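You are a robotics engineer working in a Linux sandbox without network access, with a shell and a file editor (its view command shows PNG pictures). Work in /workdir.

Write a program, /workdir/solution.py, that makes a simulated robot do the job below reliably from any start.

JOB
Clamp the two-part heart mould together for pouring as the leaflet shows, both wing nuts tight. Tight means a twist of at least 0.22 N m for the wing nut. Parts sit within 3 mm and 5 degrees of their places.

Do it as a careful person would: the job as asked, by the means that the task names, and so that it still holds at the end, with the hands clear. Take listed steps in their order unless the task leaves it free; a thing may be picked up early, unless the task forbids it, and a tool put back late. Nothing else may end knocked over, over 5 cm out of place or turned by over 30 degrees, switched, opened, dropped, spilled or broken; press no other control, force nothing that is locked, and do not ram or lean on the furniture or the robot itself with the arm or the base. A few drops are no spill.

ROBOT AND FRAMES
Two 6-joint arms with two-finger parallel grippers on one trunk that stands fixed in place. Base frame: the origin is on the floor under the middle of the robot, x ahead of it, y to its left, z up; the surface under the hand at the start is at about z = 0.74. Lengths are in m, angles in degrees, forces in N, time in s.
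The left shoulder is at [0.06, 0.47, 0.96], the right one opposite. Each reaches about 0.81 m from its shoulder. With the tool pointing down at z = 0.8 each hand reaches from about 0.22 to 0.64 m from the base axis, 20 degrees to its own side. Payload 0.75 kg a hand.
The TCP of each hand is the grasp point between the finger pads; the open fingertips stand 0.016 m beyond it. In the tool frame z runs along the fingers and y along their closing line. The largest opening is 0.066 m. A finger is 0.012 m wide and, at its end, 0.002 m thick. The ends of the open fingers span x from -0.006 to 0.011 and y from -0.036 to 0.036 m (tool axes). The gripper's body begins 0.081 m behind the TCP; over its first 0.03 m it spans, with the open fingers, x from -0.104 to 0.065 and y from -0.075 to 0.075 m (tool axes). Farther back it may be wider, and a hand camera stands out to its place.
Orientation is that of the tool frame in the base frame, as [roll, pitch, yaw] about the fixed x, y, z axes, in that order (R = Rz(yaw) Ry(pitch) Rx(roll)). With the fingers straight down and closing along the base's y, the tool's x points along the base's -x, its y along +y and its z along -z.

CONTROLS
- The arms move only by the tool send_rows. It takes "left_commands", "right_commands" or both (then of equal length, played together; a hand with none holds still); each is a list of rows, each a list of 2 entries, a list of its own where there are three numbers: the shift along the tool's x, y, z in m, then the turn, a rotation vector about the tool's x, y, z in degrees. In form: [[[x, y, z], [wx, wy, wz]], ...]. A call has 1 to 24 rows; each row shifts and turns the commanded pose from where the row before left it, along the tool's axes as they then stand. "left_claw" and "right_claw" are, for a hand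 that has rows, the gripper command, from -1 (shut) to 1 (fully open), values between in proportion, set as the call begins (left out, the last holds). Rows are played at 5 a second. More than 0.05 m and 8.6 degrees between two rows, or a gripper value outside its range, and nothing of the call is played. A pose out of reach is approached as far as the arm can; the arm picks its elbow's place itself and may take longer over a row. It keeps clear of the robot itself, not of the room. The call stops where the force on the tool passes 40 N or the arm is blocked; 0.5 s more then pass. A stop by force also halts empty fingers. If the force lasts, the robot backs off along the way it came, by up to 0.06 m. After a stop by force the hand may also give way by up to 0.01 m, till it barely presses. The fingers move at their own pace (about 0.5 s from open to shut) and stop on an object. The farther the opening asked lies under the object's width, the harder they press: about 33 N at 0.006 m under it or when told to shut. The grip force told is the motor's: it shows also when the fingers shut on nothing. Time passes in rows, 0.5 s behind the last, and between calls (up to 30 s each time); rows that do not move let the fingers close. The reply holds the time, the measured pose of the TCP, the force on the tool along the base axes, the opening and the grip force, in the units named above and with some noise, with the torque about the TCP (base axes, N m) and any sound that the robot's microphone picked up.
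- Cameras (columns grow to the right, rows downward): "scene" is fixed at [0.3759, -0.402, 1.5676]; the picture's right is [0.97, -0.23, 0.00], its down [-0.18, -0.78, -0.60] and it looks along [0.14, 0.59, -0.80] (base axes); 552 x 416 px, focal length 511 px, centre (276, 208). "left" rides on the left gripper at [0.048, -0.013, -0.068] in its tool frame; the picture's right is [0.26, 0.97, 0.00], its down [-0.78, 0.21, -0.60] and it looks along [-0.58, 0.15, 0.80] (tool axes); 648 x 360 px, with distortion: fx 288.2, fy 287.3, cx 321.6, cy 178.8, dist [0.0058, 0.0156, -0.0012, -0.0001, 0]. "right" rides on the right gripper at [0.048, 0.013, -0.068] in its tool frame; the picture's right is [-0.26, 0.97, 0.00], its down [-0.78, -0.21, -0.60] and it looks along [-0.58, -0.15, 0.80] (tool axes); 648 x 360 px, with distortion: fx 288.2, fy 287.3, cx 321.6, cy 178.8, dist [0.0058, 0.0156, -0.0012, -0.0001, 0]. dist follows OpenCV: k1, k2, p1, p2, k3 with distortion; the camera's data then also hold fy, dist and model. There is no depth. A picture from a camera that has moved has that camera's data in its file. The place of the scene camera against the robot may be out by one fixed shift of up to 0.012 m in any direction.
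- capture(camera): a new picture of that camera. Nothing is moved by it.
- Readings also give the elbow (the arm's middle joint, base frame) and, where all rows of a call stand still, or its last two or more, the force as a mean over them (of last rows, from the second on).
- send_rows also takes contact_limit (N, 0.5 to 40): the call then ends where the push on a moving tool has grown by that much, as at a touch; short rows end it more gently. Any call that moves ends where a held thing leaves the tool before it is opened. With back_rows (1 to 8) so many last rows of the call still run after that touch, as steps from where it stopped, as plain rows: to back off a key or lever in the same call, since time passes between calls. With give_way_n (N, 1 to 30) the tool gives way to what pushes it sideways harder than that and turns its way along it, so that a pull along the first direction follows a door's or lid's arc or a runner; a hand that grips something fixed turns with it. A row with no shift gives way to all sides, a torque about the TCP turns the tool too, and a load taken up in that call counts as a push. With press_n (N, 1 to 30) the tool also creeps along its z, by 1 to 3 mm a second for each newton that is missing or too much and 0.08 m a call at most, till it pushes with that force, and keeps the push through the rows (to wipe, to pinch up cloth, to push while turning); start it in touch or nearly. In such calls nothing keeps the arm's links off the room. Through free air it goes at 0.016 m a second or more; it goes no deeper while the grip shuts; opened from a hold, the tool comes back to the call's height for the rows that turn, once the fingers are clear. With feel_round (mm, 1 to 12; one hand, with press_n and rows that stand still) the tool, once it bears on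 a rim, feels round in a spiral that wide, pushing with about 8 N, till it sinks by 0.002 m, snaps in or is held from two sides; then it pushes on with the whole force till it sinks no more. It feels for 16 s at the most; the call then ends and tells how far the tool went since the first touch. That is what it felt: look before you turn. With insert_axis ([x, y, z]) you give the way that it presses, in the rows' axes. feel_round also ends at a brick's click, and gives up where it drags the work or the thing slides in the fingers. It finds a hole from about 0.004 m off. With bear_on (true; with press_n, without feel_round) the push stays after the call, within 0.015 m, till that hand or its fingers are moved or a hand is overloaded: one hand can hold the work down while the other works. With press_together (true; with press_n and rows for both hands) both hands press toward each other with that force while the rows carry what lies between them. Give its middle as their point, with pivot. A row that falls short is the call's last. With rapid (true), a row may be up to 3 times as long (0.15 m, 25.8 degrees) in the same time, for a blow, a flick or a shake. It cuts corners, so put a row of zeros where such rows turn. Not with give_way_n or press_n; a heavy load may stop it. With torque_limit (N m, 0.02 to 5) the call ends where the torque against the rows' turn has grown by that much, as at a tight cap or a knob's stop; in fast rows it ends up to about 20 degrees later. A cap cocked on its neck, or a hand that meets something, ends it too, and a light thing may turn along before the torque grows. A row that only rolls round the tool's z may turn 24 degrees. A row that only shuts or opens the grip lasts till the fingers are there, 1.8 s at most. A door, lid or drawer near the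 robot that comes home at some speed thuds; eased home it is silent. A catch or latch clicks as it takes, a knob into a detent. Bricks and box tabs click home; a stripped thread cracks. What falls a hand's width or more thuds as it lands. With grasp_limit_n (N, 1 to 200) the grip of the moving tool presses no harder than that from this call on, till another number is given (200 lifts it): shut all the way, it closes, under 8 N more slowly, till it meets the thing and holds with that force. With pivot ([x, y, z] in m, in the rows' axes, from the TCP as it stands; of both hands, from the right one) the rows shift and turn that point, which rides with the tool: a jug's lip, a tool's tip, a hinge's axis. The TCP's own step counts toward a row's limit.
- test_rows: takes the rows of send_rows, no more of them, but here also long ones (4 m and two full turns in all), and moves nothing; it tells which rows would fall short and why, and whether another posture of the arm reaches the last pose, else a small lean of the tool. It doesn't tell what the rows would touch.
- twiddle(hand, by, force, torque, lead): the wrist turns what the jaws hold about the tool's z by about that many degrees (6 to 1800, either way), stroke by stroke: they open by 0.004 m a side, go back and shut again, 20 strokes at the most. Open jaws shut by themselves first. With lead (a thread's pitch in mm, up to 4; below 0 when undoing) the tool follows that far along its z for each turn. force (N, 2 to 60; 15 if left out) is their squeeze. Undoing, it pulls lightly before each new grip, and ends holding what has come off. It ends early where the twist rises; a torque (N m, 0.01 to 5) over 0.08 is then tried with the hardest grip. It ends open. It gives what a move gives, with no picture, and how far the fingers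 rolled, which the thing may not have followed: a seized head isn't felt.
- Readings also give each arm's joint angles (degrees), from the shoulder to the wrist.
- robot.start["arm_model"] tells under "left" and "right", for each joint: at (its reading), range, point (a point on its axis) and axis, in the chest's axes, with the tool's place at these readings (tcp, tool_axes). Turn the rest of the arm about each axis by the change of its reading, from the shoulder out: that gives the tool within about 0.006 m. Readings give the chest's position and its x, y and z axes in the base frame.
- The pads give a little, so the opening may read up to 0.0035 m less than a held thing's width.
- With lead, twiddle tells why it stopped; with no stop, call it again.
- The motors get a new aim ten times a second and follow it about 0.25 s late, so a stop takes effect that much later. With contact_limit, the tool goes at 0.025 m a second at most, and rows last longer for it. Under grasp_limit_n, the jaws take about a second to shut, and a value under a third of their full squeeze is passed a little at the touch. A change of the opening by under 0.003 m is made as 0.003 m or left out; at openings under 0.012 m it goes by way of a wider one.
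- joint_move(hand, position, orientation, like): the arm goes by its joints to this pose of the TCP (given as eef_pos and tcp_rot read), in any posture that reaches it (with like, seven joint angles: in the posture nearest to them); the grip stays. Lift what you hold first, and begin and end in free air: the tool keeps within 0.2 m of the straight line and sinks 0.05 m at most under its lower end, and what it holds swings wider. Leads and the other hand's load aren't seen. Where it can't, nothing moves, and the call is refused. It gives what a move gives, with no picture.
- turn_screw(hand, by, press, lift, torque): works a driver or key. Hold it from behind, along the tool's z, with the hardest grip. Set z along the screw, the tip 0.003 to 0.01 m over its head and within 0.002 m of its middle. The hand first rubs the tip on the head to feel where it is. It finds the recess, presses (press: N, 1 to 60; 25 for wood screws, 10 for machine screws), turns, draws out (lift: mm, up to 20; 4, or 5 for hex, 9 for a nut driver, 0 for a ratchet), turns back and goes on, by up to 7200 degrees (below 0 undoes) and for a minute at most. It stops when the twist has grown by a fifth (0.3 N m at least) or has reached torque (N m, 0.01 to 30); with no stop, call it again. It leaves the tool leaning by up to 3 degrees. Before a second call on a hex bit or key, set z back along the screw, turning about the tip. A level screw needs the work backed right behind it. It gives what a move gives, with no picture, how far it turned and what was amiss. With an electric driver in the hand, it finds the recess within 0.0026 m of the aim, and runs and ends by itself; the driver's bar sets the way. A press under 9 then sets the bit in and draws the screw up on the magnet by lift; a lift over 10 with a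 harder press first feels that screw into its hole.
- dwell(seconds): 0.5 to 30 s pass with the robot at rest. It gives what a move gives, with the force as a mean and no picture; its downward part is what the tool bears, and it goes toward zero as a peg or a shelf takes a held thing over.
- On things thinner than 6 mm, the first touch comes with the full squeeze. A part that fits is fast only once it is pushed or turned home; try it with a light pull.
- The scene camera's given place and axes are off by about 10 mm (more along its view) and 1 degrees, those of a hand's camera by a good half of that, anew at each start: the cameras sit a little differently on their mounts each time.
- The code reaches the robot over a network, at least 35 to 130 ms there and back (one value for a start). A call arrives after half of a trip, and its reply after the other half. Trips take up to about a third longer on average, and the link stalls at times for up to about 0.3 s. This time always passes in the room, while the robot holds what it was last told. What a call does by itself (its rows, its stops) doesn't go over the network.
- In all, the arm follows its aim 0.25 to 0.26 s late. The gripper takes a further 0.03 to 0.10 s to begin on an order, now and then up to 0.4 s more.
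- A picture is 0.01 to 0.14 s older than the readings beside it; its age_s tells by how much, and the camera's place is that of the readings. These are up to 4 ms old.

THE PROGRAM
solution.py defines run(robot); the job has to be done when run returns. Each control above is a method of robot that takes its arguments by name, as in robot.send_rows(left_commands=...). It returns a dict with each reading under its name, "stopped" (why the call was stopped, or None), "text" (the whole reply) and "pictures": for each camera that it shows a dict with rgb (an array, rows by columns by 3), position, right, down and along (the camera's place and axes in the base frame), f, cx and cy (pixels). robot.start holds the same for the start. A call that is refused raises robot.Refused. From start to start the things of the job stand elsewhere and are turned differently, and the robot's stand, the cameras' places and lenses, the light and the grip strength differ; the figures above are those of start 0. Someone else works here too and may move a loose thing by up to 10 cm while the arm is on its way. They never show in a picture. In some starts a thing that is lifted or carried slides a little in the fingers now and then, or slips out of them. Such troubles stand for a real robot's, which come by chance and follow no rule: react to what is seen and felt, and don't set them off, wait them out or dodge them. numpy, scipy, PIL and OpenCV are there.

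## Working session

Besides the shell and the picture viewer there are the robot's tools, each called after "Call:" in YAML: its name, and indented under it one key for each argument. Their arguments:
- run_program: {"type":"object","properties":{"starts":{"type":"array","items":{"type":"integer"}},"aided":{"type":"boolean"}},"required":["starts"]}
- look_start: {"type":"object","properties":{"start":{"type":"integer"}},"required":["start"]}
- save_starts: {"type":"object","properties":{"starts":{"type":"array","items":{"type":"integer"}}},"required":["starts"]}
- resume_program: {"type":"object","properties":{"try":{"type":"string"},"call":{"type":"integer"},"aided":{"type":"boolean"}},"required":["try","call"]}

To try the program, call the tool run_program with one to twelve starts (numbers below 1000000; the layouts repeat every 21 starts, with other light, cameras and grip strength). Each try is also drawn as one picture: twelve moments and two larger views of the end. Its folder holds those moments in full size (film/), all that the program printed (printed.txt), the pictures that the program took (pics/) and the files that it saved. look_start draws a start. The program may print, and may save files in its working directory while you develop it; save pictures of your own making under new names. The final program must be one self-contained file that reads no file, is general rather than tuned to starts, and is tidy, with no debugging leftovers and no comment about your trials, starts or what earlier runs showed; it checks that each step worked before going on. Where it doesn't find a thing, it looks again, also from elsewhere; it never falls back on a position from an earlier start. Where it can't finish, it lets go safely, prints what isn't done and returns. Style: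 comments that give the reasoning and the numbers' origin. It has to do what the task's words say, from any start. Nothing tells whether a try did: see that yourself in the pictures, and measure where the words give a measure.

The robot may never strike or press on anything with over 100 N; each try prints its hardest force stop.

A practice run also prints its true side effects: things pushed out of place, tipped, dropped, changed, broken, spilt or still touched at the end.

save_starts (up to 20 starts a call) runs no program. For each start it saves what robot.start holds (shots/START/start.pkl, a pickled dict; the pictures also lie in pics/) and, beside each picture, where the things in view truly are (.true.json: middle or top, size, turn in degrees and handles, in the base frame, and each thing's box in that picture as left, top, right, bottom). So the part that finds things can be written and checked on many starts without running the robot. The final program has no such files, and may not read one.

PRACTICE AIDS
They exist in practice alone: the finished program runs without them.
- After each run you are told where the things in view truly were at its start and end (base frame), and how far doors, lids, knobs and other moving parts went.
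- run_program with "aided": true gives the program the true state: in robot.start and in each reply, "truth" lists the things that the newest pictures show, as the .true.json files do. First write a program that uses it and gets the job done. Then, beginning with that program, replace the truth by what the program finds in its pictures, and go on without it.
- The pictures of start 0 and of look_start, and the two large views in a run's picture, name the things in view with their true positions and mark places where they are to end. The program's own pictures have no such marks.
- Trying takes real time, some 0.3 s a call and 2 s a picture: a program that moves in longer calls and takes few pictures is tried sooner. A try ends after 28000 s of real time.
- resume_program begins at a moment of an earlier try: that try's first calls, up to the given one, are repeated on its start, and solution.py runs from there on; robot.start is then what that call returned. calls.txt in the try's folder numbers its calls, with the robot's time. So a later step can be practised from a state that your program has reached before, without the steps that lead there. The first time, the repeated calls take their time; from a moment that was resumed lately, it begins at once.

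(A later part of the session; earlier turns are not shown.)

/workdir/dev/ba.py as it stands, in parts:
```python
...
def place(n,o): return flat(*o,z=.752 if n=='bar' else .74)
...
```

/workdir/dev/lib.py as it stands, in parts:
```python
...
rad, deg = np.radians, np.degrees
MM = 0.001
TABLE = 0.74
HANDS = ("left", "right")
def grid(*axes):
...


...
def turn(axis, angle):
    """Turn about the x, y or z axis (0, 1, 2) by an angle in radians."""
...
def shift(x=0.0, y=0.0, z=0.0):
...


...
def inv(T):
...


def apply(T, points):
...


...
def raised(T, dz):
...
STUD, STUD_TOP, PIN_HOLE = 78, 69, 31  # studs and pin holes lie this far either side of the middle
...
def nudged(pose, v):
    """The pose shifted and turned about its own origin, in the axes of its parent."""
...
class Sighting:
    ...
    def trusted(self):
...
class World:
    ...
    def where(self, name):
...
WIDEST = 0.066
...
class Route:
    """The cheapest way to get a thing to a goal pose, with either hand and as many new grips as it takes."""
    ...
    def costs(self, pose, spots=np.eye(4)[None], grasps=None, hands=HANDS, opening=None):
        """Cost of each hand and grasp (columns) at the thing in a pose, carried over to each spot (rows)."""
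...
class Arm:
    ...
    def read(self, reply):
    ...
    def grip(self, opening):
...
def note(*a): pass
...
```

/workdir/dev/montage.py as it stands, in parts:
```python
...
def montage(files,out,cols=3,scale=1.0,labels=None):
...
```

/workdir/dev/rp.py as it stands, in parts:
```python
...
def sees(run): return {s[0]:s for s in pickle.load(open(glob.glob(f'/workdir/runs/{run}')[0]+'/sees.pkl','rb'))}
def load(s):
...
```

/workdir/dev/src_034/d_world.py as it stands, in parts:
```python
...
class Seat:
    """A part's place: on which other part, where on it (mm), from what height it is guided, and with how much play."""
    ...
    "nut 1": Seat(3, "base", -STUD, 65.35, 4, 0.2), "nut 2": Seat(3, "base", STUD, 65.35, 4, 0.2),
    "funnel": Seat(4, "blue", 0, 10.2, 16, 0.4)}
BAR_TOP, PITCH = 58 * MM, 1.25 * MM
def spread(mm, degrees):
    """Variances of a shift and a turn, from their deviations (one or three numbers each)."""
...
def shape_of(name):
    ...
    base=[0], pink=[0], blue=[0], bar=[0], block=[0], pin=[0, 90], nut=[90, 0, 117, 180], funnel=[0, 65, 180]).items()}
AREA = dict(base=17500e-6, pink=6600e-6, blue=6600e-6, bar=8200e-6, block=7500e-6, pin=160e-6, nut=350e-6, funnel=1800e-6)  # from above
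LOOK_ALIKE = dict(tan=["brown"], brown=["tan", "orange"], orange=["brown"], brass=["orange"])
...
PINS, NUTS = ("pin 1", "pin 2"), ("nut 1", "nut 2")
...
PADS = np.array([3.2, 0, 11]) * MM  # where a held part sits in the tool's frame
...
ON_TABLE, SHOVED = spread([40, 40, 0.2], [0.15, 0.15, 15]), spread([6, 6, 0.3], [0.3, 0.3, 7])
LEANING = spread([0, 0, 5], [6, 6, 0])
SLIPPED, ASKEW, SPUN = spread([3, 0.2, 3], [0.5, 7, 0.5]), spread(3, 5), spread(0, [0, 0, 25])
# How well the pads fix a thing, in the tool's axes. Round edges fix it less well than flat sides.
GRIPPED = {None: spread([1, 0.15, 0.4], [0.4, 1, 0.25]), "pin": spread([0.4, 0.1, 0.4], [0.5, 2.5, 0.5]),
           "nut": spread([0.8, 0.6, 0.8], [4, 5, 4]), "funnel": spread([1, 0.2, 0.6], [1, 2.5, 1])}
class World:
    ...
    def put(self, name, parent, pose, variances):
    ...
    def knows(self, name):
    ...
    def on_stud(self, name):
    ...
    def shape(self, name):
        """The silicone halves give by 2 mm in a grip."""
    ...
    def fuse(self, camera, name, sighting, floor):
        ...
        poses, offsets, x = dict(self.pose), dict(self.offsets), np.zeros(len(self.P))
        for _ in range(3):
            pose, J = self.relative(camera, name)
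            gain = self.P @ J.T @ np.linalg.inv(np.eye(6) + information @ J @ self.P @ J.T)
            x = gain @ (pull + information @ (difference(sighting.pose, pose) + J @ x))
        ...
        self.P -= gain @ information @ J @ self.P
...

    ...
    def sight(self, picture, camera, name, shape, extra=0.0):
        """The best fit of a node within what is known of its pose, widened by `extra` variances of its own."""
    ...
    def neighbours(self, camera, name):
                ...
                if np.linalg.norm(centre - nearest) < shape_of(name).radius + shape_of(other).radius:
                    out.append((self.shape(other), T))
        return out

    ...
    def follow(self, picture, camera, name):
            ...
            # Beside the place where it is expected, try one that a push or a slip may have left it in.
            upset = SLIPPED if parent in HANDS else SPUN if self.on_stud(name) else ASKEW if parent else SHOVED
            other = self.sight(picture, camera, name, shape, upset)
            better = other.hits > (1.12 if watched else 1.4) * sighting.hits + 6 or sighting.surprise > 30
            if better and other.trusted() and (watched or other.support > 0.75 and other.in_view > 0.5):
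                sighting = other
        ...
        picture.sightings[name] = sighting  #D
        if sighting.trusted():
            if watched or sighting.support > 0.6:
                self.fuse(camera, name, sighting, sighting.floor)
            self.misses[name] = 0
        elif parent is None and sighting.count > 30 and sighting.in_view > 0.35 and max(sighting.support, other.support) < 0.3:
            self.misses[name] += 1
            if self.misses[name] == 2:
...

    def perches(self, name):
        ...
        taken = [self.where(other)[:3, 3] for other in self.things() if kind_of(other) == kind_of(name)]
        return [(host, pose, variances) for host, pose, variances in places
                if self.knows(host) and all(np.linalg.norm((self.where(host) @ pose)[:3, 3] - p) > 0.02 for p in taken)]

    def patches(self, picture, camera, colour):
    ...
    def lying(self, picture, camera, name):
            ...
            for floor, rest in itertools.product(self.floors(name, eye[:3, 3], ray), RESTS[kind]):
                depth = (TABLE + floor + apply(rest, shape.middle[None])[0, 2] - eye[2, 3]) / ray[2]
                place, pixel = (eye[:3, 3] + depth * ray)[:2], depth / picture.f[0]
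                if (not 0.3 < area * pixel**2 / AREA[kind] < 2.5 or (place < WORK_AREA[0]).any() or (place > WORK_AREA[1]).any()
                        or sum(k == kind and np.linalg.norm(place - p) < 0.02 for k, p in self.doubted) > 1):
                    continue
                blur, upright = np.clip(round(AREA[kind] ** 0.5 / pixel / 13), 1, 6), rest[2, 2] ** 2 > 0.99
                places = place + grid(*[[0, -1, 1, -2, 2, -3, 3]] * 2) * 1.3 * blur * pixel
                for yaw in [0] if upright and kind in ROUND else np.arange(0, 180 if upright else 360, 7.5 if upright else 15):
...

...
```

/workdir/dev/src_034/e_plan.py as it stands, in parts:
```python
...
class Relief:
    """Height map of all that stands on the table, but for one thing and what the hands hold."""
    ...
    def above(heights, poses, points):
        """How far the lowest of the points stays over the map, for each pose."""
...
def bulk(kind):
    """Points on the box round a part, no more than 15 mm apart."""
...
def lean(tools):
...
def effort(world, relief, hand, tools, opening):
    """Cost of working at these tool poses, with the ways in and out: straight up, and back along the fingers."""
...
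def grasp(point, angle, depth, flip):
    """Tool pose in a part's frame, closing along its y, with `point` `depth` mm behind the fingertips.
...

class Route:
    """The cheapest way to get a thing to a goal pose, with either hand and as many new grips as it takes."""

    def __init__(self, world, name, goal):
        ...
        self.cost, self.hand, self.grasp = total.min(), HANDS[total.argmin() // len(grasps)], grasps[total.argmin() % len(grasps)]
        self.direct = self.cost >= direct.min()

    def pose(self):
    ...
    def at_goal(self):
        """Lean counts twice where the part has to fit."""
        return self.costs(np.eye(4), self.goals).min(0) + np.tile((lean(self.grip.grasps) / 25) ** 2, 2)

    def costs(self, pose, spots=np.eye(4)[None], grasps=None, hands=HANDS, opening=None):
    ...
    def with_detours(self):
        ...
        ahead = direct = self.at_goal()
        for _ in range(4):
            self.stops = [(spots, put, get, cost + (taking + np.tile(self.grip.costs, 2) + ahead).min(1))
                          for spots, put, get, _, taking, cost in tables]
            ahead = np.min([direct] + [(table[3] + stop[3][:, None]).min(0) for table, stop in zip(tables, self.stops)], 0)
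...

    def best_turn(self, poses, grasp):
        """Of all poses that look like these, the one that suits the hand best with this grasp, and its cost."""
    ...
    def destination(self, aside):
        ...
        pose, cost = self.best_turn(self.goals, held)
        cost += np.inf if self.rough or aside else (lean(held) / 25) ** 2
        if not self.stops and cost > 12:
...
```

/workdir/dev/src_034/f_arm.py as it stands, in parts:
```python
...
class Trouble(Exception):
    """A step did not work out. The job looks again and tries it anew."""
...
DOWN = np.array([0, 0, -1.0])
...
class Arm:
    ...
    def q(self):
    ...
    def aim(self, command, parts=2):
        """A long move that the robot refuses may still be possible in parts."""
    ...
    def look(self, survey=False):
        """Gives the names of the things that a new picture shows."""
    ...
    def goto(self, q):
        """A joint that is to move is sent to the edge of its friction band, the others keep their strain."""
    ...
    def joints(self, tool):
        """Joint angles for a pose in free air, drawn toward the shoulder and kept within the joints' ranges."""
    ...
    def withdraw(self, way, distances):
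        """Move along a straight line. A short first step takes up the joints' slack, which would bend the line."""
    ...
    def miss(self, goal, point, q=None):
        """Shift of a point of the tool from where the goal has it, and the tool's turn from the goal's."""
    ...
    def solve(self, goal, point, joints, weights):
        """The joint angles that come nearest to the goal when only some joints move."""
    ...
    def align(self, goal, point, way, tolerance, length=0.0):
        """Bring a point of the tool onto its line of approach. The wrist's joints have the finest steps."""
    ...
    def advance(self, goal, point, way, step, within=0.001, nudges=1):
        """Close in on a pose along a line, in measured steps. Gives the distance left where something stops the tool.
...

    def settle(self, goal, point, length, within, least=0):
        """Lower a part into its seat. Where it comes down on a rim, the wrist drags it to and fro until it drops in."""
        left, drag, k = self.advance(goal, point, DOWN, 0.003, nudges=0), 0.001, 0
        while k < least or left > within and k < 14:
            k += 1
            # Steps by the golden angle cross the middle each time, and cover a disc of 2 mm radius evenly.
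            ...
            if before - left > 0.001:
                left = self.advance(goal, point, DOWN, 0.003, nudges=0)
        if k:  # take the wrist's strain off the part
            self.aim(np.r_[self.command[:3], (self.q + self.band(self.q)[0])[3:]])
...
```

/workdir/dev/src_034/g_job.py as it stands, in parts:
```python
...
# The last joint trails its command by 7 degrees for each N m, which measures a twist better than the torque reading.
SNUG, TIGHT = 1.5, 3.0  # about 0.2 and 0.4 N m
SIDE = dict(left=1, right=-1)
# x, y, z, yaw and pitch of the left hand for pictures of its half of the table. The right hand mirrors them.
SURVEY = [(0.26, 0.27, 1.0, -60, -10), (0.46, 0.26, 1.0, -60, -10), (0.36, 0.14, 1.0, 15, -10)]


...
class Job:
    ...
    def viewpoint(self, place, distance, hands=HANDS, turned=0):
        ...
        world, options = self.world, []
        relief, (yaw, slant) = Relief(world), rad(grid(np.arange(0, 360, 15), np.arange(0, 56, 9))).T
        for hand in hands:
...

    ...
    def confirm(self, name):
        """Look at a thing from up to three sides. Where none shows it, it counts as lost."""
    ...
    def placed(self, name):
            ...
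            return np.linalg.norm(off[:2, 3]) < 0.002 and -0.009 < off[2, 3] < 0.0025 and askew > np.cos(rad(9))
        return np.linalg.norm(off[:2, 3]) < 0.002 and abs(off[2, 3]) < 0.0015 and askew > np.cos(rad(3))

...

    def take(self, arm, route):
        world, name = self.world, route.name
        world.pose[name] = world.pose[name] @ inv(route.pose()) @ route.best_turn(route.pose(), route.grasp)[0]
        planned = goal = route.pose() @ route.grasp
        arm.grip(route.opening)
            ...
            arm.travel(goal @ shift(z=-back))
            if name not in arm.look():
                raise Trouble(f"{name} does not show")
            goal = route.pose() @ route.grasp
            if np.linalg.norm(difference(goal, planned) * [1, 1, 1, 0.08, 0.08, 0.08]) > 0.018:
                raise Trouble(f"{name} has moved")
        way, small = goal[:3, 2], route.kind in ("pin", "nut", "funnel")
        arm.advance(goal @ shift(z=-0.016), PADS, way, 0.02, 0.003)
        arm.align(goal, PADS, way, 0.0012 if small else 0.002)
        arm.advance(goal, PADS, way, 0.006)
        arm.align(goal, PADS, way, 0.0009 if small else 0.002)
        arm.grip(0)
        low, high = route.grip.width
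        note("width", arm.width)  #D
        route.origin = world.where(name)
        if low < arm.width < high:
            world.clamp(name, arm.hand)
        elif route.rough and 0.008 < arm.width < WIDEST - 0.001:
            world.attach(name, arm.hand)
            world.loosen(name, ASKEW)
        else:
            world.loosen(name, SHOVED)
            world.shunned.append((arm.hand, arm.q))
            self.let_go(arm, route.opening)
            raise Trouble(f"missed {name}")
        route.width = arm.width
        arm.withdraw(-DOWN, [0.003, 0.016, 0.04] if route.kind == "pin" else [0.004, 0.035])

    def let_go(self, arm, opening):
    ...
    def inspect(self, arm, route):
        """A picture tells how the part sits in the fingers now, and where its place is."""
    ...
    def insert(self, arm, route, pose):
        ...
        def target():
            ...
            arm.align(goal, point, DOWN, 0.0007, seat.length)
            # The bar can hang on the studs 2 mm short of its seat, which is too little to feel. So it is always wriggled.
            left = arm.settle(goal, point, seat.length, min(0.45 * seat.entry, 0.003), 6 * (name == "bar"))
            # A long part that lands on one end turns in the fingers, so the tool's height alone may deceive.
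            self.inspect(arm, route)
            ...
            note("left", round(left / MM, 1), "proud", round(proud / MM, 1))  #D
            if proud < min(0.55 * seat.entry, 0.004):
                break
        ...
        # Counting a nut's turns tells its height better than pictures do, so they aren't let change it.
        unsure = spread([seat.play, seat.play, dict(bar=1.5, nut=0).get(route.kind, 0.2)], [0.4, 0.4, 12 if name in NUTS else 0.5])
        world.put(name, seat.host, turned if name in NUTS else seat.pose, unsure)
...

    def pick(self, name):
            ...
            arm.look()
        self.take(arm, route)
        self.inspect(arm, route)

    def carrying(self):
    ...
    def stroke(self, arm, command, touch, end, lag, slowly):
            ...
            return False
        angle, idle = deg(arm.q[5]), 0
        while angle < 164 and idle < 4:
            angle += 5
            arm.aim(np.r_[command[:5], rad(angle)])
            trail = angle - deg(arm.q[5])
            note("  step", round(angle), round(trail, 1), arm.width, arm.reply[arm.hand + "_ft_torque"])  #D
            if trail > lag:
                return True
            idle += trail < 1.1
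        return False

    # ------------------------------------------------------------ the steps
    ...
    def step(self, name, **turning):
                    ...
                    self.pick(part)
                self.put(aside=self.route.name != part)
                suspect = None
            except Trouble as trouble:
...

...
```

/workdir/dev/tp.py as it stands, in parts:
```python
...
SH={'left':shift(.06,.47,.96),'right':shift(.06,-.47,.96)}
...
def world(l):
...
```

```bash
cd /workdir/dev; for s in 1 2 3 6 8 10; do echo "## $s"; grep -E "TROUBLE|REFUSED|upset|station|TEXT" ../runs/034_start$s/out.txt | cut -c1-70 | tr '\n' ';' | sed 's/  */ /g'; echo; done; sed -n '/===== run 2/,/===== funnel/p' ../runs/034_start20/out.txt | grep -vE "travel|advance|  see" | tail -42 | cut -c1-130
```

```text
## 1
 238 upset bar; 381 station nut 1 right 0.3 4.0; 549 station nut 2 left 0.0 0.0; 632 station nut 1 right 0.8 4.0; 665 station nut 2 left 0.5 0.0; 731 upset funnel; 760 upset funnel; 801 upset funnel;
## 2
 44 upset pink; 89 REFUSED it found no way there; nothing moved [ 33.11 49.18 5; 317 station nut 1 right 0.0 0.0; 450 upset nut 2; 456 station nut 2 left 0.3 4.0; 539 station nut 1 right 0.5 0.0; 565 station nut 2 left 0.8 2.0;
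## 3
 190 upset pin 2; 200 REFUSED it found no way there; nothing moved [16.18 53.68 60.84 3; 201 REFUSED it found no way there; nothing moved [ 33.98 51.07 57.2; 259 upset blue; 290 REFUSED it found no way there; nothing moved [ 65.52 46.36 6; 290 REFUSED it found no way there; nothing moved [ 65.52 46.36 6; 292 REFUSED it found no way there; nothing moved [ 52.6 51.08 54.2; 322 upset block; 422 upset nut 1; 447 station nut 1 right 2.1 8.0; 537 upset nut 2; 595 station nut 2 left 3.8 12.0; 662 upset nut 2; 678 station nut 1 right 2.6 8.0; 731 station nut 2 left 4.2 12.0;
## 6
 107 REFUSED it found no way there; nothing moved [ 36.48 51.15 5; 146 upset block; 146 REFUSED it found no way there; nothing moved [ 27.77 46.04 65.4; 147 REFUSED it found no way there; nothing moved [42.14 49.11 60.29 -; 191 REFUSED it found no way there; nothing moved [-35.67 37.27 81.5; 335 station nut 1 right 0.0 0.0; 482 station nut 2 left 0.4 4.0; 564 station nut 1 right 0.5 0.0; 593 station nut 2 left 0.9 4.0; 653 upset funnel; 659 upset funnel; 697 upset funnel;
## 8
 211 upset bar; 227 upset bar; 345 station nut 1 right 2.1 8.0; 479 station nut 2 right 0.3 4.0; 562 station nut 1 right 2.0 8.0; 587 station nut 2 right 0.2 2.0;
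## 10
 204 TROUBLE bar slipped out; 354 upset nut 1; 360 station nut 1 right 0.0 0.0; 512 upset nut 2; 533 station nut 2 left 0.0 0.0; 615 station nut 1 right 0.5 0.0; 641 station nut 2 left 0.5 0.0; 686 REFUSED it found no way there; nothing moved [ 23.02 55.06 51.2; 686 REFUSED it found no way there; nothing moved [ 23.02 55.06 51.2;
 545   rolled True 164.4 0.6 0.0216 [0.14, 0.2, 0.03]
 549 stroke -56 gap 3.17 [-0.46 -0.07 -0.26]
 550   rolled True 164.1 0.9 0.0218 [0.07, 0.15, 0.04]
 554 stroke -59 gap 2.54 [-1.13 -0.92 -0.66]
 555   rolled True 163.5 0.3 0.0221 [-0.06, -0.15, -0.03]
 559 stroke -58 gap 1.91 [-0.31 -0.71  0.02]
 560   rolled True 164.7 0.2 0.0226 [-0.01, 0.06, 0.04]
 564 stroke -54 gap 1.28 [-0.03  0.45 -0.24]
 565   rolled True -26.8 0.5 0.0216 [0.12, 0.04, -0.01]
 566   rolled True 73.0 0.6 0.0221 [-0.09, -0.16, 0.01]
 567   rolled True 164.6 0.4 0.0218 [0.13, 0.25, 0.08]
 571 stroke -59 gap 0.67 [-0.14  0.42 -0.16]
 572   rolled True -31.1 0.2 0.0218 [0.01, 0.02, -0.03]
 573   rolled True 68.5 0.5 0.0224 [-0.04, -0.07, 0.04]
 574   rolled True 163.8 0.3 0.0221 [-0.2, -0.15, 0.04]
 578 stroke -60 gap 0.06 [ 0.28 -0.37 -0.26]
 579   rolled True -32.1 0.3 0.0221 [0.02, 0.15, 0.01]
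 580   rolled True 67.5 0.8 0.0221 [-0.1, -0.19, 0.05]
 581 STOP stopped in row 10 (left hand): the torque grew by the amount asked; the commanded pose is now the measured one
 581   rolled False 96.3 0.0 0.0216 [-0.06, 0.07, 0.08]
 582   step 101 2.6 0.0221 [-0.13, 0.03, 0.36]
 587 ===== tight 1 t=729.2 real=1453
 587 station nut 1 left 1.0 6.0
 596 stroke -48 gap 0.62 [-1.07 -0.69 -1.18]
 597   rolled True -20.6 0.5 0.0216 [0.15, 0.11, 0.03]
 598   rolled True 79.4 0.5 0.0224 [0.18, 0.22, 0.13]
 599   rolled True 164.4 0.6 0.0224 [-0.13, -0.08, 0.1]
 603 stroke -59 gap 0.04 [ 0.24  0.77 -1.36]
 604   rolled True -30.9 0.1 0.0224 [-0.16, -0.11, -0.02]
 605 STOP stopped in row 18 (left hand): the torque grew by the amount asked; the commanded pose is now the measured one
 605   rolled False 37.7 0.0 0.0229 [0.17, 0.01, 0.09]
 606   step 43 3.1 0.0237 [-0.27, -0.13, 0.52]
 607 STOP stopped (left hand): the held thing left the tool; the commanded pose is now the measured one
 611 ===== tight 2 t=770.6 real=1539
 611 station nut 2 left 0.0 0.0
 621 stroke -122 gap -0.36 [-0.98  0.33 -0.53]
 622   rolled True -94.3 0.2 0.0216 [-0.07, -0.08, -0.02]
 623 STOP stopped in row 10 (left hand): the torque grew by the amount asked; the commanded pose is now the measured one
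 623   rolled False -73.3 0.0 0.0221 [-0.13, -0.14, 0.19]
 624 STOP stopped (left hand): the held thing left the tool; the commanded pose is now the measured one
 624   step -68 6.4 0.0216 [0.01, 0.15, 0.05]
 629 ===== funnel t=790.4 real=1568
```

```bash
cd /workdir/dev; for s in 1 2 3 6 8 10; do echo "## $s"; sed -n '/===== run 1/,/===== funnel/p' ../runs/034_start$s/out.txt | awk '/=====/{printf "\n%s %s: ",$3,$4} /stroke/{g=$5; n++; printf "%s ",g} /STOP.*torque/{printf "T "} /STOP.*left the/{printf "L "} /  step/{printf "<%s,%s> ",$3,$4}'; echo; done | grep -v "nut 2\|funnel"
```

```text
## 1

run 1: 7.37 6.74 6.12 5.49 4.88 4.25 3.64 3.01 2.4 1.78 1.17 0.6 
run 2: 7.36 6.86 6.24 5.62 4.99 4.37 3.74 3.12 2.49 1.88 1.26 0.64 0.02 T <146,3.3> L 
tight 1: 0.6 L -0.03 T <-101,0.6> <-96,2.1> <-91,1.5> <-86,2.5> <-81,2.0> <-76,2.8> <-71,4.7> L 
tight 2: -0.55 T L <-32,8.2> 
## 2

run 1: 7.36 6.85 6.23 5.61 4.98 4.36 3.73 3.12 2.47 1.86 1.22 0.61 
run 2: 7.34 6.72 6.09 5.48 4.85 4.24 3.61 3.0 2.38 1.77 1.14 0.53 -0.09 T <-4,2.4> L 
tight 1: 0.61 -0.0 T <29,3.4> L 
tight 2: -0.39 T <-1,3.1> L 
## 3

run 1: 7.35 6.71 6.1 5.46 4.84 4.21 3.58 2.95 2.34 1.7 1.1 0.56 
run 2: 7.35 6.72 6.1 5.45 4.85 4.18 3.59 2.91 2.34 1.65 1.09 0.38 -0.17 T <89,2.0> 
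tight 1: 0.56 T <33,1.2> <38,2.0> <43,2.0> <48,2.1> <53,1.4> <58,2.0> <63,1.8> <68,2.6> <73,2.4> <78,2.6> <83,2.7> <88,2.4> <93,1.7> <98,2.3> <103,2.6> <108,2.8> <113,2.6> <118,2.0> <123,1.2> L <128,0.7> <133,2.3> <138,2.1> <143,1.5> <148,1.6> <153,1.4> <158,1.5> <163,1.5> <168,1.9> -0.15 T <-7,4.0> L 
tight 2: -0.6 T <-90,2.9> <-85,6.6> L 
## 6

run 1: 7.42 6.98 6.37 5.74 5.12 4.49 3.87 3.24 2.62 1.99 1.37 0.74 
run 2: 7.4 6.79 6.17 5.55 4.93 4.3 3.67 3.04 2.43 1.8 1.19 0.55 -0.07 T <56,2.1> L 
tight 1: 0.74 0.14 T <72,0.7> <77,2.1> <82,0.8> <87,3.1> L 
tight 2: -0.3 T <58,4.0> L 
## 8

run 1: 7.35 6.72 6.1 5.48 4.84 4.23 3.58 2.99 2.31 1.72 1.05 0.65 
run 2: 7.35 6.73 6.11 5.49 4.87 4.26 3.63 3.02 2.4 1.78 1.16 0.55 -0.07 T <-6,1.9> L 
tight 1: 0.65 0.05 T <-5,3.9> L 
tight 2: -0.38 T <-3,4.1> L 
## 10

run 1: 7.37 6.73 6.11 5.49 4.87 4.25 3.62 2.98 2.36 1.73 1.11 0.58 
run 2: 7.37 6.74 6.11 5.48 4.86 4.22 3.6 2.95 2.34 1.69 1.08 0.43 -0.18 T <27,1.5> 
tight 1: 0.58 -0.04 T <8,3.4> L 
tight 2: -0.35 T <33,1.5> <38,2.7> <43,2.9> <48,2.5> <53,2.3> <58,4.2> L 
```

```bash
cd /workdir/dev; cat tp.py; python3 - <<'EOF'
import json,glob,cv2,numpy as np
from montage import montage
ims=[cv2.imread(glob.glob(f'/workdir/shots/{s}/pics/*scene.png')[0]) for s in (11,13,17)]
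montage(ims,'/workdir/view/a.png',3,1)
L=json.load(open('layouts.json'))
for s in (11,13,17):
    l=L[str(s)] if isinstance(L,dict) else L[s]
    print(s,str(l)[:200])
import pickle
t=[r['truth'] for n,nm,k,r in pickle.load(open('/workdir/runs/034_start2/log.pkl','rb')) if nm=='capture'][-3]
print([x for x in t if x['name']=='wing nut'][:1])
EOF
```

```text
import json,time,sys
from lib import *
np.set_printoptions(precision=2,suppress=True,linewidth=170)
SH={'left':shift(.06,.47,.96),'right':shift(.06,-.47,.96)}
NAME={'clamp base':'base','pink mould half':'pink','blue mould half':'blue','clamp bar':'bar','parts block':'block','pouring funnel':'funnel','wing nut':'nut','core pin':'pin','clamp bar rest':'rest'}
LAY=json.load(open('layouts2.json'))
def world(l):
    W=World(SH,{h:np.eye(4) for h in HANDS});cnt={}
    free=np.zeros(MAP_SIZE,bool);free[80:365,100:]=True;free[80:420,100:250]=True;yb=min([t['centre'][1]-.015 for t in LAY[str(l)] if 'cott' in t['name']]+[.6]);free[220:,int((yb+.7)/CELL):]=False
    for t in LAY[str(l)]:
        k=NAME.get(t['name'])
        if not k: continue
        cnt[k]=cnt.get(k,0)+1;n=f'{k} {cnt[k]}' if k in('nut','pin') else k
        T=on_table(*t['centre'][:2],rad(t['yaw']));T=T@RESTS['nut'][0] if k=='nut' else raised(T,t['foot_top_z'][0]-TABLE)
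        W.put(n,None,T,spread(1,1))
    W.clutter=(~free*np.minimum(.04+1.8*cv2.distanceTransform((~free).astype(np.uint8),cv2.DIST_L2,5)*CELL,.28)).astype(np.float32);W.clutter[:110]=np.minimum(W.clutter[:110],.04);W.clutter[:90]=.1;return W
GOAL={'pink':shift(z=.012),'pin 1':shift(-.031,0,.015),'pin 2':shift(.031,0,.015),'blue':shift(z=.032),'bar':shift(z=.05),'nut 1':shift(-.078,0,.065),'nut 2':shift(.078,0,.065),'funnel':shift(z=.042)}
ALL=len(sys.argv)<5
def desc(W,h,T): q,d=W.joints_for(h,T);return f"{lean(T):.0f}°{d:.2f}"
for l in (map(int,sys.argv[1:]) if sys.argv[1:] else range(21)):
    W=world(l);out=[];t0=time.time()
    for n,g in GOAL.items():
        if not W.knows(n) or W.parent[n]: continue
        G=W.where('base')@g;txt=n+':'
        for i in range(5):
            R=Route(W,n,G)
            if not np.isfinite(R.cost): T=W.where(n);txt+=' IMPOSSIBLE '+str([(round(float(np.linalg.norm(v)),3),round(deg(np.arccos(abs(v@T[:2,0])/np.linalg.norm(v))))) for v in [T[:2,3]-SH[h][:2,3] for h in HANDS]]);break
            if i==0: txt+=f'[{R.cost:.0f}]'
            A,_=R.best_turn(W.where(n),R.grasp);txt+=f' {R.hand[0].upper()}{"*"+str((R.grasp[:3,3]*1e3).round())+str(deg(np.arcsin(R.grasp[[0,2],1])).round()) if R.rough else ""} '+desc(W,R.hand,A@R.grasp)
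            W.moved(R.hand,W.joints_for(R.hand,A@R.grasp)[0]);W.put(n,None,A,spread(1,1));W.clamp(n,R.hand) if not(R.rough and n[0]=='n') else W.attach(n,R.hand)
            B,rest=R.destination(False)
            if B is None: txt+=' NOWHERE IMP';break
            txt+='>'+desc(W,R.hand,B@inv(W.pose[n]))
            if rest is None: break
            txt+=f'(t{deg(np.arccos(rest[2,2])):.0f})';W.put(n,None,rest,spread(1,1))
        W.put(n,None,G,spread(1,1));out.append(txt) if 'IMP' in txt or '*' in txt or ALL else 0
    print(l,f'{time.time()-t0:.0f}s',' | '.join(out),flush=True)
11 [{'name': 'blue mould half', 'centre': [0.582, 0.161, 0.749], 'size': [0.118, 0.056, 0.018], 'yaw': -79.0, 'tilt': 0, 'foot_top_z': [0.74, 0.758]}, {'name': 'clamp bar', 'centre': [0.64, -0.089, 0.756
13 [{'name': 'blue mould half', 'centre': [0.596, 0.22, 0.749], 'size': [0.118, 0.056, 0.018], 'yaw': 99.0, 'tilt': 0, 'foot_top_z': [0.74, 0.758], 'box': [614, 126, 665, 150]}, {'name': 'clamp bar', 'ce
17 [{'name': 'blue mould half', 'centre': [0.68, 0.208, 0.749], 'size': [0.118, 0.056, 0.018], 'yaw': 59.0, 'tilt': 0, 'foot_top_z': [0.74, 0.758]}, {'name': 'clamp bar', 'centre': [0.652, -0.054, 0.756]
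[{'name': 'wing nut', 'centre': [0.426, -0.088, 0.808], 'size': [0.039, 0.017, 0.021], 'yaw': 72.0, 'tilt': 0, 'foot_top_z': [0.798, 0.819]}]
```

View /workdir/view/a.png

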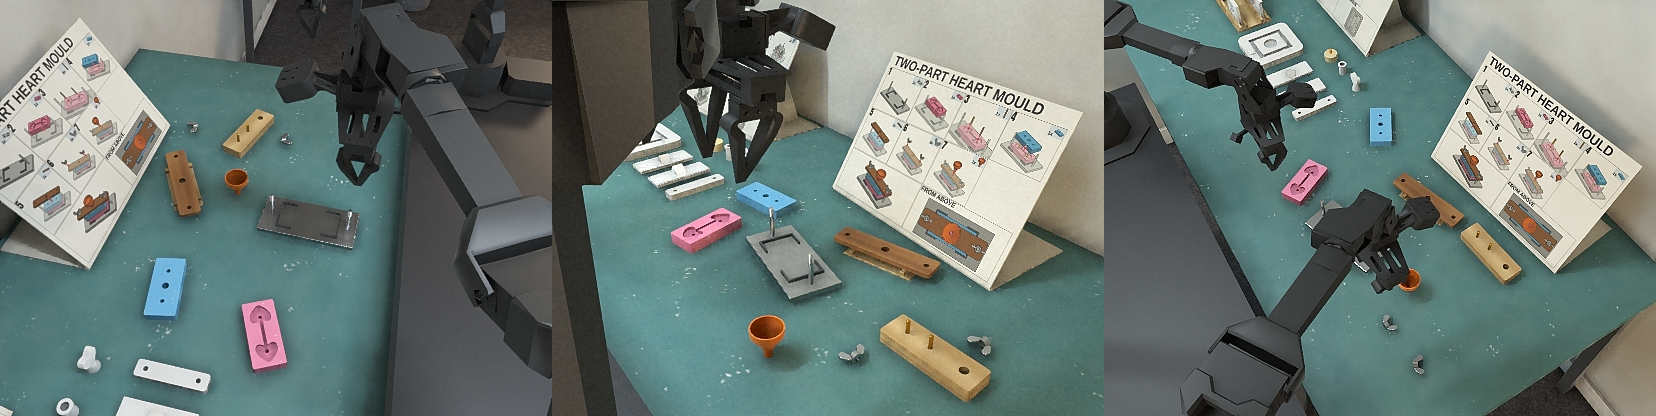

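```bash
cd /workdir/dev; python3 - <<'EOF'
import json
L=json.load(open('layouts2.json'))
for s in (11,13,17):
    print(s,'; '.join(f"{t['name'].split()[-2 if 'half' not in t['name'] else 0]}{t['name'].split()[-1]} {t['centre'][:2]} {t['yaw']:.0f}" for t in L[str(s)] if 'cott' not in t['name']))
EOF
```

```text
11 clampbase [0.355, -0.049] -2; pinkhalf [0.386, 0.21] -65; corepin [0.555, -0.235] -108; corepin [0.542, -0.273] -108; bluehalf [0.582, 0.161] -79; clampbar [0.64, -0.089] -60; pouringfunnel [0.519, -0.097] 137; wingnut [0.451, -0.277] -62; wingnut [0.68, -0.271] 127; partsblock [0.54, -0.277] -108; barrest [0.64, -0.089] -60
13 clampbase [0.514, 0.022] -102; pinkhalf [0.45, 0.191] 10; corepin [0.529, -0.233] -87; corepin [0.531, -0.273] -87; bluehalf [0.596, 0.22] 99; clampbar [0.647, -0.066] -75; pouringfunnel [0.365, -0.132] 170; wingnut [0.599, -0.305] -99; wingnut [0.451, -0.209] 173; partsblock [0.531, -0.278] -87; barrest [0.647, -0.066] -75
17 clampbase [0.444, -0.038] 107; pinkhalf [0.428, 0.147] 28; corepin [0.689, -0.201] -86; corepin [0.691, -0.241] -86; bluehalf [0.68, 0.208] 59; clampbar [0.652, -0.054] -74; pouringfunnel [0.489, -0.223] -154; wingnut [0.415, -0.376] 61; wingnut [0.41, -0.271] 93; partsblock [0.692, -0.246] -86; barrest [0.652, -0.054] -74
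```

```bash
cd /workdir/dev; cat > t1.py <<'EOF'
import sys;sys.argv=['x','0'];src=open('tp.py').read().split('for l in (map')[0];exec(src)
for l,n,h in [(11,'bar','right'),(13,'bar','right'),(17,'blue','left')]:
    W=world(l);R=Route(W,n,W.where('base')@GOAL[n]);T=W.where(n);u=SH[h][:2,3]-T[:2,3];u/=np.linalg.norm(u)
    print(l,'rows: pull 0,15,30,45,60; cols: yaw -30..30')
    for d in (0,.015,.03,.045,.06):
        print(*[f"{(R.costs(shift(*u*d)@T@turn(2,rad(a)),grasps=R.grip.rough,opening=WIDEST)[0]+np.tile(R.grip.rough_costs,2)).min():5.0f}" for a in (-30,-20,-10,0,10,20,30)])
EOF
OMP_NUM_THREADS=1 python3 t1.py; OMP_NUM_THREADS=1 python3 tp.py 4 7 14 15 16 19 20 3 | cut -c1-260
```

```text
11 rows: pull 0,15,30,45,60; cols: yaw -30..30
    6     9   inf   inf   inf   inf   inf
    5     7    11   inf     9     9    11
    4     6     9     9     8    10     8
    3     4     7     7     9     7     5
    2     3     5     7     7     5     4
13 rows: pull 0,15,30,45,60; cols: yaw -30..30
    4     6     9   inf   inf   inf     7
    3     5     7    11   inf     9     6
    3     4     6     9    11     7     7
    2     3     5     7     9     7     8
    2     3     3     6     8    10     8
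17 rows: pull 0,15,30,45,60; cols: yaw -30..30
    5     7   inf   inf   inf   inf     9
    4     5     7   inf   inf   inf     7
    3     4     6     8   inf     7     5
    2     3     4     6     8     6     4
    2     2     3     5     6     4     3
4 21s bar:[14] R*[87. -3. 14.][10.  6.] 31°0.57>29°0.52(t0) R 0°0.35>0°0.47
7 33s nut 1:[11] R*[-3. 11.  8.][  0. -90.] 20°0.54>20°0.50(t90) R 25°0.53>32°0.52(t0) R 20°0.48>20°0.55
14 26s 
15 21s blue:[12] L*[27. -3. 18.][14.  0.] 36°0.56>36°0.52(t0) L 15°0.44>15°0.56 | bar:[13] R*[87. -3. 14.][10.  6.] 31°0.56>29°0.52(t0) R 0°0.35>0°0.52
16 29s bar:[14] L*[89.  2. 13.][-10.   0.] 40°0.56>40°0.50(t0) R 10°0.54>10°0.54 | nut 1:[11] R*[-2.  9.  4.][-78.  12.] 25°0.55>25°0.46(t90) R 25°0.45>32°0.50(t0) R 15°0.45>15°0.56
19 26s bar:[15] R*[88. -3. 15.][10.  6.] 36°0.57>35°0.53(t0) R 0°0.36>0°0.47
20 43s bar:[15] L*[41.  5. 10.][-20.  -6.] 36°0.56>35°0.51(t0) L 0°0.36>0°0.54
3 31s blue:[16] L*[10. -2. 24.][-7.  6.] 31°0.54>30°0.50(t0) R 30°0.54>30°0.56/workdir/dev/tp.py:35: RuntimeWarning: invalid value encountered in arccos
  txt+=f'(t{deg(np.arccos(rest[2,2])):.0f})';W.put(n,None,rest,spread(1,1))
```

```bash
cd /workdir/dev
python3 - <<'EOF'
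def sub(p,*pairs):
    s=open('src/'+p).read()
    for a,b in zip(pairs[::2],pairs[1::2]):
        assert s.count(a)==1,(p,a,s.count(a));s=s.replace(a,b)
    open('src/'+p,'w').write(s)
sub('d_world.py',
'"funnel": Seat(4, "blue", 0, 10.2, 16, 0.4)}','"funnel": Seat(4, "blue", 0, 9.9, 16, 0.4)}',
'pin=160e-6','pin=80e-6',
'0.3 < area * pixel**2 / AREA[kind] < 2.5','0.3 < area * pixel**2 / AREA[kind] < 3.5',
'''SLIPPED, ASKEW, SPUN = spread([3, 0.2, 3], [0.5, 7, 0.5]), spread(3, 5), spread(0, [0, 0, 25])
''','''SLIPPED, ASKEW, SPUN = spread([3, 0.2, 3], [0.5, 7, 0.5]), spread(3, 5), spread(0, [0, 0, 25])
SWUNG, PROUD = spread([1.5, 0.2, 2], [0.5, 18, 0.5]), spread([1.5, 1.5, 6], 1)  # a pin in the fingers, and at its hole
''',
'''                    out.append((self.shape(other), T))
''','''                    # A pin shows down to the floor of its heart.
                    out.append((self.shape(other), T @ shift(z=-6 * MM * (name in PINS and other == "pink"))))
''',
'''            upset = SLIPPED if parent in HANDS else SPUN if self.on_stud(name) else ASKEW if parent else SHOVED
            other = self.sight(picture, camera, name, shape, upset)
            better = other.hits > (1.12 if watched else 1.4) * sighting.hits + 6 or sighting.surprise > 30
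''','''            in_hand, at_seat = (SWUNG, PROUD) if name in PINS else (SLIPPED, SPUN if self.on_stud(name) else ASKEW)
            upset = in_hand if parent in HANDS else at_seat if parent else SHOVED
            other = self.sight(picture, camera, name, shape, upset)
            better = other.hits > (1.12 if watched and upset is not PROUD else 1.4) * sighting.hits + 6 or sighting.surprise > 30
''',
'''        elif parent is None and sighting.count > 30 and sighting.in_view > 0.35 and max(sighting.support, other.support) < 0.3:
''','''        elif (parent is None or name in PINS and parent not in HANDS) and absent:
''',
'''        if sighting.trusted():
            if watched''','''        absent = sighting.count > 30 and sighting.in_view > 0.35 and max(sighting.support, other.support) < 0.3
        if sighting.trusted():
            if watched''',
'''        return [(host, pose, variances) for host, pose, variances in places
                if self.knows(host) and all(np.linalg.norm((self.where(host) @ pose)[:3, 3] - p) > 0.02 for p in taken)]
''','''        places = [(place, (self.where(place[0]) @ place[1])[:3, 3]) for place in places if self.knows(place[0])]
        # An empty hole can pass for a pin seen end on, so a lost thing is only sought on perches near where it was.
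        return [place for place, point in places if all(np.linalg.norm(point - other) > 0.02 for other in taken)
                and (name not in self.last or np.linalg.norm(point[:2] - self.last[name][:2, 3]) < 0.12)]
''',
'''                depth = (TABLE + floor + apply(rest, shape.middle[None])[0, 2] - eye[2, 3]) / ray[2]
''','''                upright = rest[2, 2] ** 2 > 0.99
                height = apply(rest, shape.middle[None])[0, 2] * (1 + (upright and kind == "pin"))  # only a pin's top has its colour
                depth = (TABLE + floor + height - eye[2, 3]) / ray[2]
''',
'''                blur, upright = np.clip(round(AREA[kind] ** 0.5 / pixel / 13), 1, 6), rest[2, 2] ** 2 > 0.99
''','''                blur = np.clip(round(AREA[kind] ** 0.5 / pixel / 13), 1, 6)
''')
sub('e_plan.py',
'''        """Lean counts twice where the part has to fit."""
        return self.costs(np.eye(4), self.goals).min(0) + np.tile((lean(self.grip.grasps) / 25) ** 2, 2)
''','''        return self.costs(np.eye(4), self.goals).min(0) + np.tile(self.awkward(self.grip.grasps), 2)

    def awkward(self, grasps):
        """Lean counts twice where the part has to fit. And a pin that leans toward the camera hides its own tip."""
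        return (lean(grasps) / 25) ** 2 + 14 * (self.kind == "pin") * (grasps[..., 2, 0] > 0.16)
''',
"cost += np.inf if self.rough or aside else (lean(held) / 25) ** 2","cost += np.inf if self.rough or aside else self.awkward(held)",
'''        self.direct = self.cost >= direct.min()
''','''        self.direct, self.pull = self.cost >= direct.min(), None
        if self.cost > 30 and self.kind in HOOKS:
            self.plan_drag()

    def plan_drag(self):
        """Shut fingertips reach farther than a grasp. Pressed on a slab, they draw it in to where it can be taken."""
        world, T, drags = self.world, self.pose(), []
        top, whole = shape_of(self.name).corners[:, 2].max() / MM, Relief(world)
        for hand, x in itertools.product(HANDS, HOOKS[self.kind]):
            grasps = np.array([shift(x * MM) @ turn(2, rad(yaw)) @ grasp((0, 0, top + 5 * np.sin(rad(a))), a, 0, flip)
                               for yaw, a, flip in grid(np.arange(0, 360, 10), np.arange(0, 51, 5), [0, 1])])
            pressing = effort(world, whole, hand, raised(T @ grasps, MM), 0)
            lever, homeward = T[:2, 0] * x * MM, np.arctan2(*(world.pose[hand + " shoulder"] - T)[1::-1, 3])
            for angle, length in grid(homeward + rad([0, -30, 30]), [0.028, 0.04]) if np.isfinite(pressing.min()) else ():
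                pull = length * np.array([np.cos(angle), np.sin(angle), 0])
                costs = pressing + 0.3 * effort(world, self.relief, hand, shift(*pull) @ T @ grasps, 0)
                end = dragged(T, lever, pull[:2], 0.55 * shape_of(self.name).radius)
                if np.isfinite(costs.min()) and self.relief.above(self.relief.wide, end, bulk(self.kind)) > -MM:
                    taking = self.costs(end, grasps=self.grip.rough, opening=WIDEST)[0] + np.tile(self.grip.rough_costs, 2)
                    # Where one pull doesn't bring it within reach, another will follow.
                    drags.append((costs.min() + min(taking.min(), 25) + 40 * length, hand, grasps[costs.argmin()], pull, end))
        if drags:
            self.cost, self.hand, self.grasp, self.pull, self.end = min(drags, key=lambda drag: drag[0])
            self.direct, self.opening = False, 0
''',
'''class Route:
''','''# Where fingertips can drag a slab (mm from its middle): in a heart, in a hole, or on the bar where its rest bears it.
HOOKS = dict(pink=[-PIN_HOLE, PIN_HOLE], blue=[-PIN_HOLE, 0, PIN_HOLE], bar=[-45, 45])


def dragged(pose, lever, pull, gyration):
    """Where a sliding slab ends up when a point at `lever` from its middle is pulled along."""
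    for _ in range(8):
        aside = np.array([-lever[1], lever[0]])
        step = np.linalg.solve(np.eye(2) + np.outer(aside, aside) / gyration**2, pull / 8)
        spin = aside @ step / gyration**2
        pose, lever = nudged(pose, np.r_[step, 0, 0, 0, spin]), turn(2, spin)[:2, :2] @ lever
    return pose


class Route:
''')
sub('f_arm.py',
'''    def settle(self, goal, point, length, within, least=0):
        """Lower a part into its seat. Where it comes down on a rim, the wrist drags it to and fro until it drops in."""
        left, drag, k = self.advance(goal, point, DOWN, 0.003, nudges=0), 0.001, 0
        while k < least or left > within and k < 14:
''','''    def settle(self, goal, point, length, within, least, most):
        """Lower a part until it bears. Where that is on a rim, the wrist drags it to and fro until it drops in."""
        def sink():
            return self.advance(raised(goal, -0.0035), point, DOWN, 0.003, nudges=0) - 0.0035

        left, drag, k = sink(), 0.001, 0
        while k < least or left > within and k < most:
''',
'''                left = self.advance(goal, point, DOWN, 0.003, nudges=0)
        if k:''','''                left = sink()
        if k:''')
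sub('g_job.py',
"np.arange(0, 56, 9))).T","np.arange(18, 56, 9))).T",
"abs(off[2, 3]) < 0.0015 and askew","-0.004 < off[2, 3] < 0.0015 and askew",
'''    def take(self, arm, route):
        world, name = self.world, route.name
        world.pose[name] = world.pose[name] @ inv(route.pose()) @ route.best_turn(route.pose(), route.grasp)[0]
        planned''','''    def approach(self, arm, route):
        """Bring the hand to 30 mm from its grasp, with two looks on the way. Gives the grasp's pose by those."""
        name = route.name
        planned''',
'''            if name not in arm.look():
                raise Trouble(f"{name} does not show")
''','''            if name not in arm.look():
                self.world.shunned.append((arm.hand, arm.q))
                raise Trouble(f"{name} does not show")
''',
'''                raise Trouble(f"{name} has moved")
        way, small''','''                raise Trouble(f"{name} has moved")
        return goal

    def drag(self, arm, route):
        goal = self.approach(arm, route)
        arm.advance(raised(goal, 0.007), PADS, DOWN, 0.012, 0.003)
        arm.align(goal, PADS, DOWN, 0.0015)
        arm.advance(raised(goal, -0.005), PADS, DOWN, 0.004, nudges=0)
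        start = raised(goal, arm.miss(goal, PADS)[2] - 0.003)  # the soft joints turn these 3 mm into some 3 N
        for share in np.linspace(0.2, 1, 5):
            arm.goto(arm.joints(shift(*route.pull * share) @ start))
            note("  drag", arm.miss(shift(*route.pull * share) @ goal, PADS)[:3] / MM, arm.reply[arm.hand + "_contact_force"])  #D
        arm.withdraw(-DOWN, [0.008, 0.04])
        self.world.put(route.name, None, route.end, 4 * SHOVED)
        arm.grip(WIDEST)
        arm.look()
        self.confirm(route.name)

    def take(self, arm, route):
        world, name = self.world, route.name
        world.pose[name] = world.pose[name] @ inv(route.pose()) @ route.best_turn(route.pose(), route.grasp)[0]
        goal = self.approach(arm, route)
        way, small''',
'''        for _ in range(3):
            goal, point = target()
            arm.advance(raised(goal, seat.entry + 0.009)''','''        for _ in range(4):
            goal, point = target()
            arm.advance(raised(goal, seat.entry + 0.009)''',
'''            # The bar can hang on the studs 2 mm short of its seat, which is too little to feel. So it is always wriggled.
            left = arm.settle(goal, point, seat.length, min(0.45 * seat.entry, 0.003), 6 * (name == "bar"))
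''','''            left = arm.settle(goal, point, seat.length, min(0.65 * seat.entry, 0.0033), *WRIGGLES.get(route.kind, (0, 14)))
''',
"if proud < min(0.55 * seat.entry, 0.004):","if proud < min(0.82 * seat.entry, 0.0042):  # a seated part reads 0 to 3 mm high while the arm presses on it",
"dict(bar=1.5, nut=0)","dict(bar=1.5, funnel=2, nut=0)",
'''        if name not in arm.look():
            self.confirm(name)
''','''        if name not in arm.look() or name == "funnel":  # its height only shows from a second side
            self.confirm(name)
''',
'''        self.take(arm, route)
        self.inspect(arm, route)
''','''        if route.pull is None:
            self.take(arm, route)
            self.inspect(arm, route)
        else:
            self.drag(arm, route)
''',
'''                self.put(aside=self.route.name != part)
''','''                if self.carrying():
                    self.put(aside=self.route.name != part)
''',
'''SNUG, TIGHT = 1.5, 3.0  # about 0.2 and 0.4 N m
''','''SNUG, TIGHT = 1.5, 3.0  # about 0.2 and 0.4 N m
# Fewest and most wriggles at a seat. Bar and funnel can stick a little short of it, too little to feel,
# and a pin that is dragged far swings round in the fingers.
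WRIGGLES = dict(bar=(6, 14), funnel=(3, 14), pin=(0, 2))
''',
'''        angle, idle = deg(arm.q[5]), 0
        while angle < 164 and idle < 4:
            angle += 5
            arm.aim(np.r_[command[:5], rad(angle)])
            trail = angle - deg(arm.q[5])
            note("  step", round(angle), round(trail, 1), arm.width, arm.reply[arm.hand + "_ft_torque"])  #D
            if trail > lag:
                return True
            idle += trail < 1.1
        return False
''','''        angle, trails = deg(arm.q[5]), [0]
        for _ in range(50):
            if angle > 164 or np.less(trails, 1.1).sum() > 4:
                break
            if arm.aim(np.r_[command[:5], rad(angle + 5)]):
                angle += 5
                trails.append(angle - deg(arm.q[5]))
                note("  step", round(angle), round(trails[-1], 1), arm.width, arm.reply[arm.hand + "_ft_torque"])  #D
            # The nut sticks and slips, so the last two steps count together.
            if np.mean(trails[-2:]) > lag or trails[-1] > 1.5 * lag:
                return True
        return False
''')
EOF
./mk.py; sed -i 's/            if i==0: txt+=f.\[{R.cost:.0f}\]./&\n            if R.pull is not None: txt+=f" *DRAG {R.hand[0]} {(R.grasp[:3,3]*1e3).round()} {desc(W,R.hand,W.where(n)@R.grasp)} pull {(R.pull*1e3).round()}";W.put(n,None,R.end,spread(1,1));continue/' tp.py; OMP_NUM_THREADS=1 python3 tp.py 11 13 17 2>/dev/null| tr '|' '\n' | cut -c1-220
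```

```text
11 45s pink:[3] L 20°0.49>20°0.56 
 pin 1:[0] R 5°0.53>5°0.48 
 pin 2:[0] R 0°0.52>0°0.53 
 blue:[4] L 25°0.55>25°0.56 
 bar:[12] *DRAG r [45. -7. 26.] 35°0.57 pull [-33. -22.   0.] R*[66. -5. 10.][20.  6.] 36°0.56>35°0.51(t0) R 0°0.33>0°0.52 
 nut 1:[8] R 15°0.38>42°0.52(t0) R 0°0.38>0°0.48 
 nut 2:[11] R*[-3.  8.  2.][-78.  12.] 35°0.55>35°0.52(t90) R 25°0.44>32°0.50(t0) R 5°0.41>5°0.55 
 funnel:[1] R 15°0.54>15°0.47
13 37s pink:[9] L 30°0.41>30°0.59 
 pin 1:[8] R 35°0.53>35°0.58 
 pin 2:[3] R 25°0.53>25°0.56 
 blue:[11] L 20°0.55>20°0.54(t0) R 30°0.54>30°0.58 
 bar:[10] *DRAG r [ 45. -13.  22.] 40°0.57 pull [-40.  -3.   0.] R*[87. -3. 11.][10.  6.] 31°0.55>29°0.51(t0) R 25°0.46>25°0.56 
 nut 1:[8] R 25°0.48>32°0.52(t0) L 15°0.53>15°0.55 
 nut 2:[8] R 25°0.53>32°0.51(t0) R 15°0.46>15°0.56 
 funnel:[6] R 35°0.53>35°0.55
17 36s pink:[3] L 25°0.53>25°0.55 
 pin 1:[7] R 35°0.57>35°0.54 
 pin 2:[6] R 30°0.57>30°0.50 
 blue:[9] *DRAG l [-35.  11.  33.] 35°0.55 pull [-40.  -5.   0.] L*[25. -4. 20.][14.  6.] 31°0.56>29°0.54(t0) R 15°0.47>15°0.55 
 bar:[23] L*[-85.  -5.  19.][-28.   0.] 48°0.57>48°0.51(t0) R 15°0.52>15°0.55 
 nut 1:[7] R 30°0.46>27°0.44(t0) R 0°0.38>0°0.54 
 nut 2:[7] R 25°0.49>32°0.52(t0) L 10°0.54>10°0.54 
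 funnel:[1] R 10°0.53>10°0.55
```

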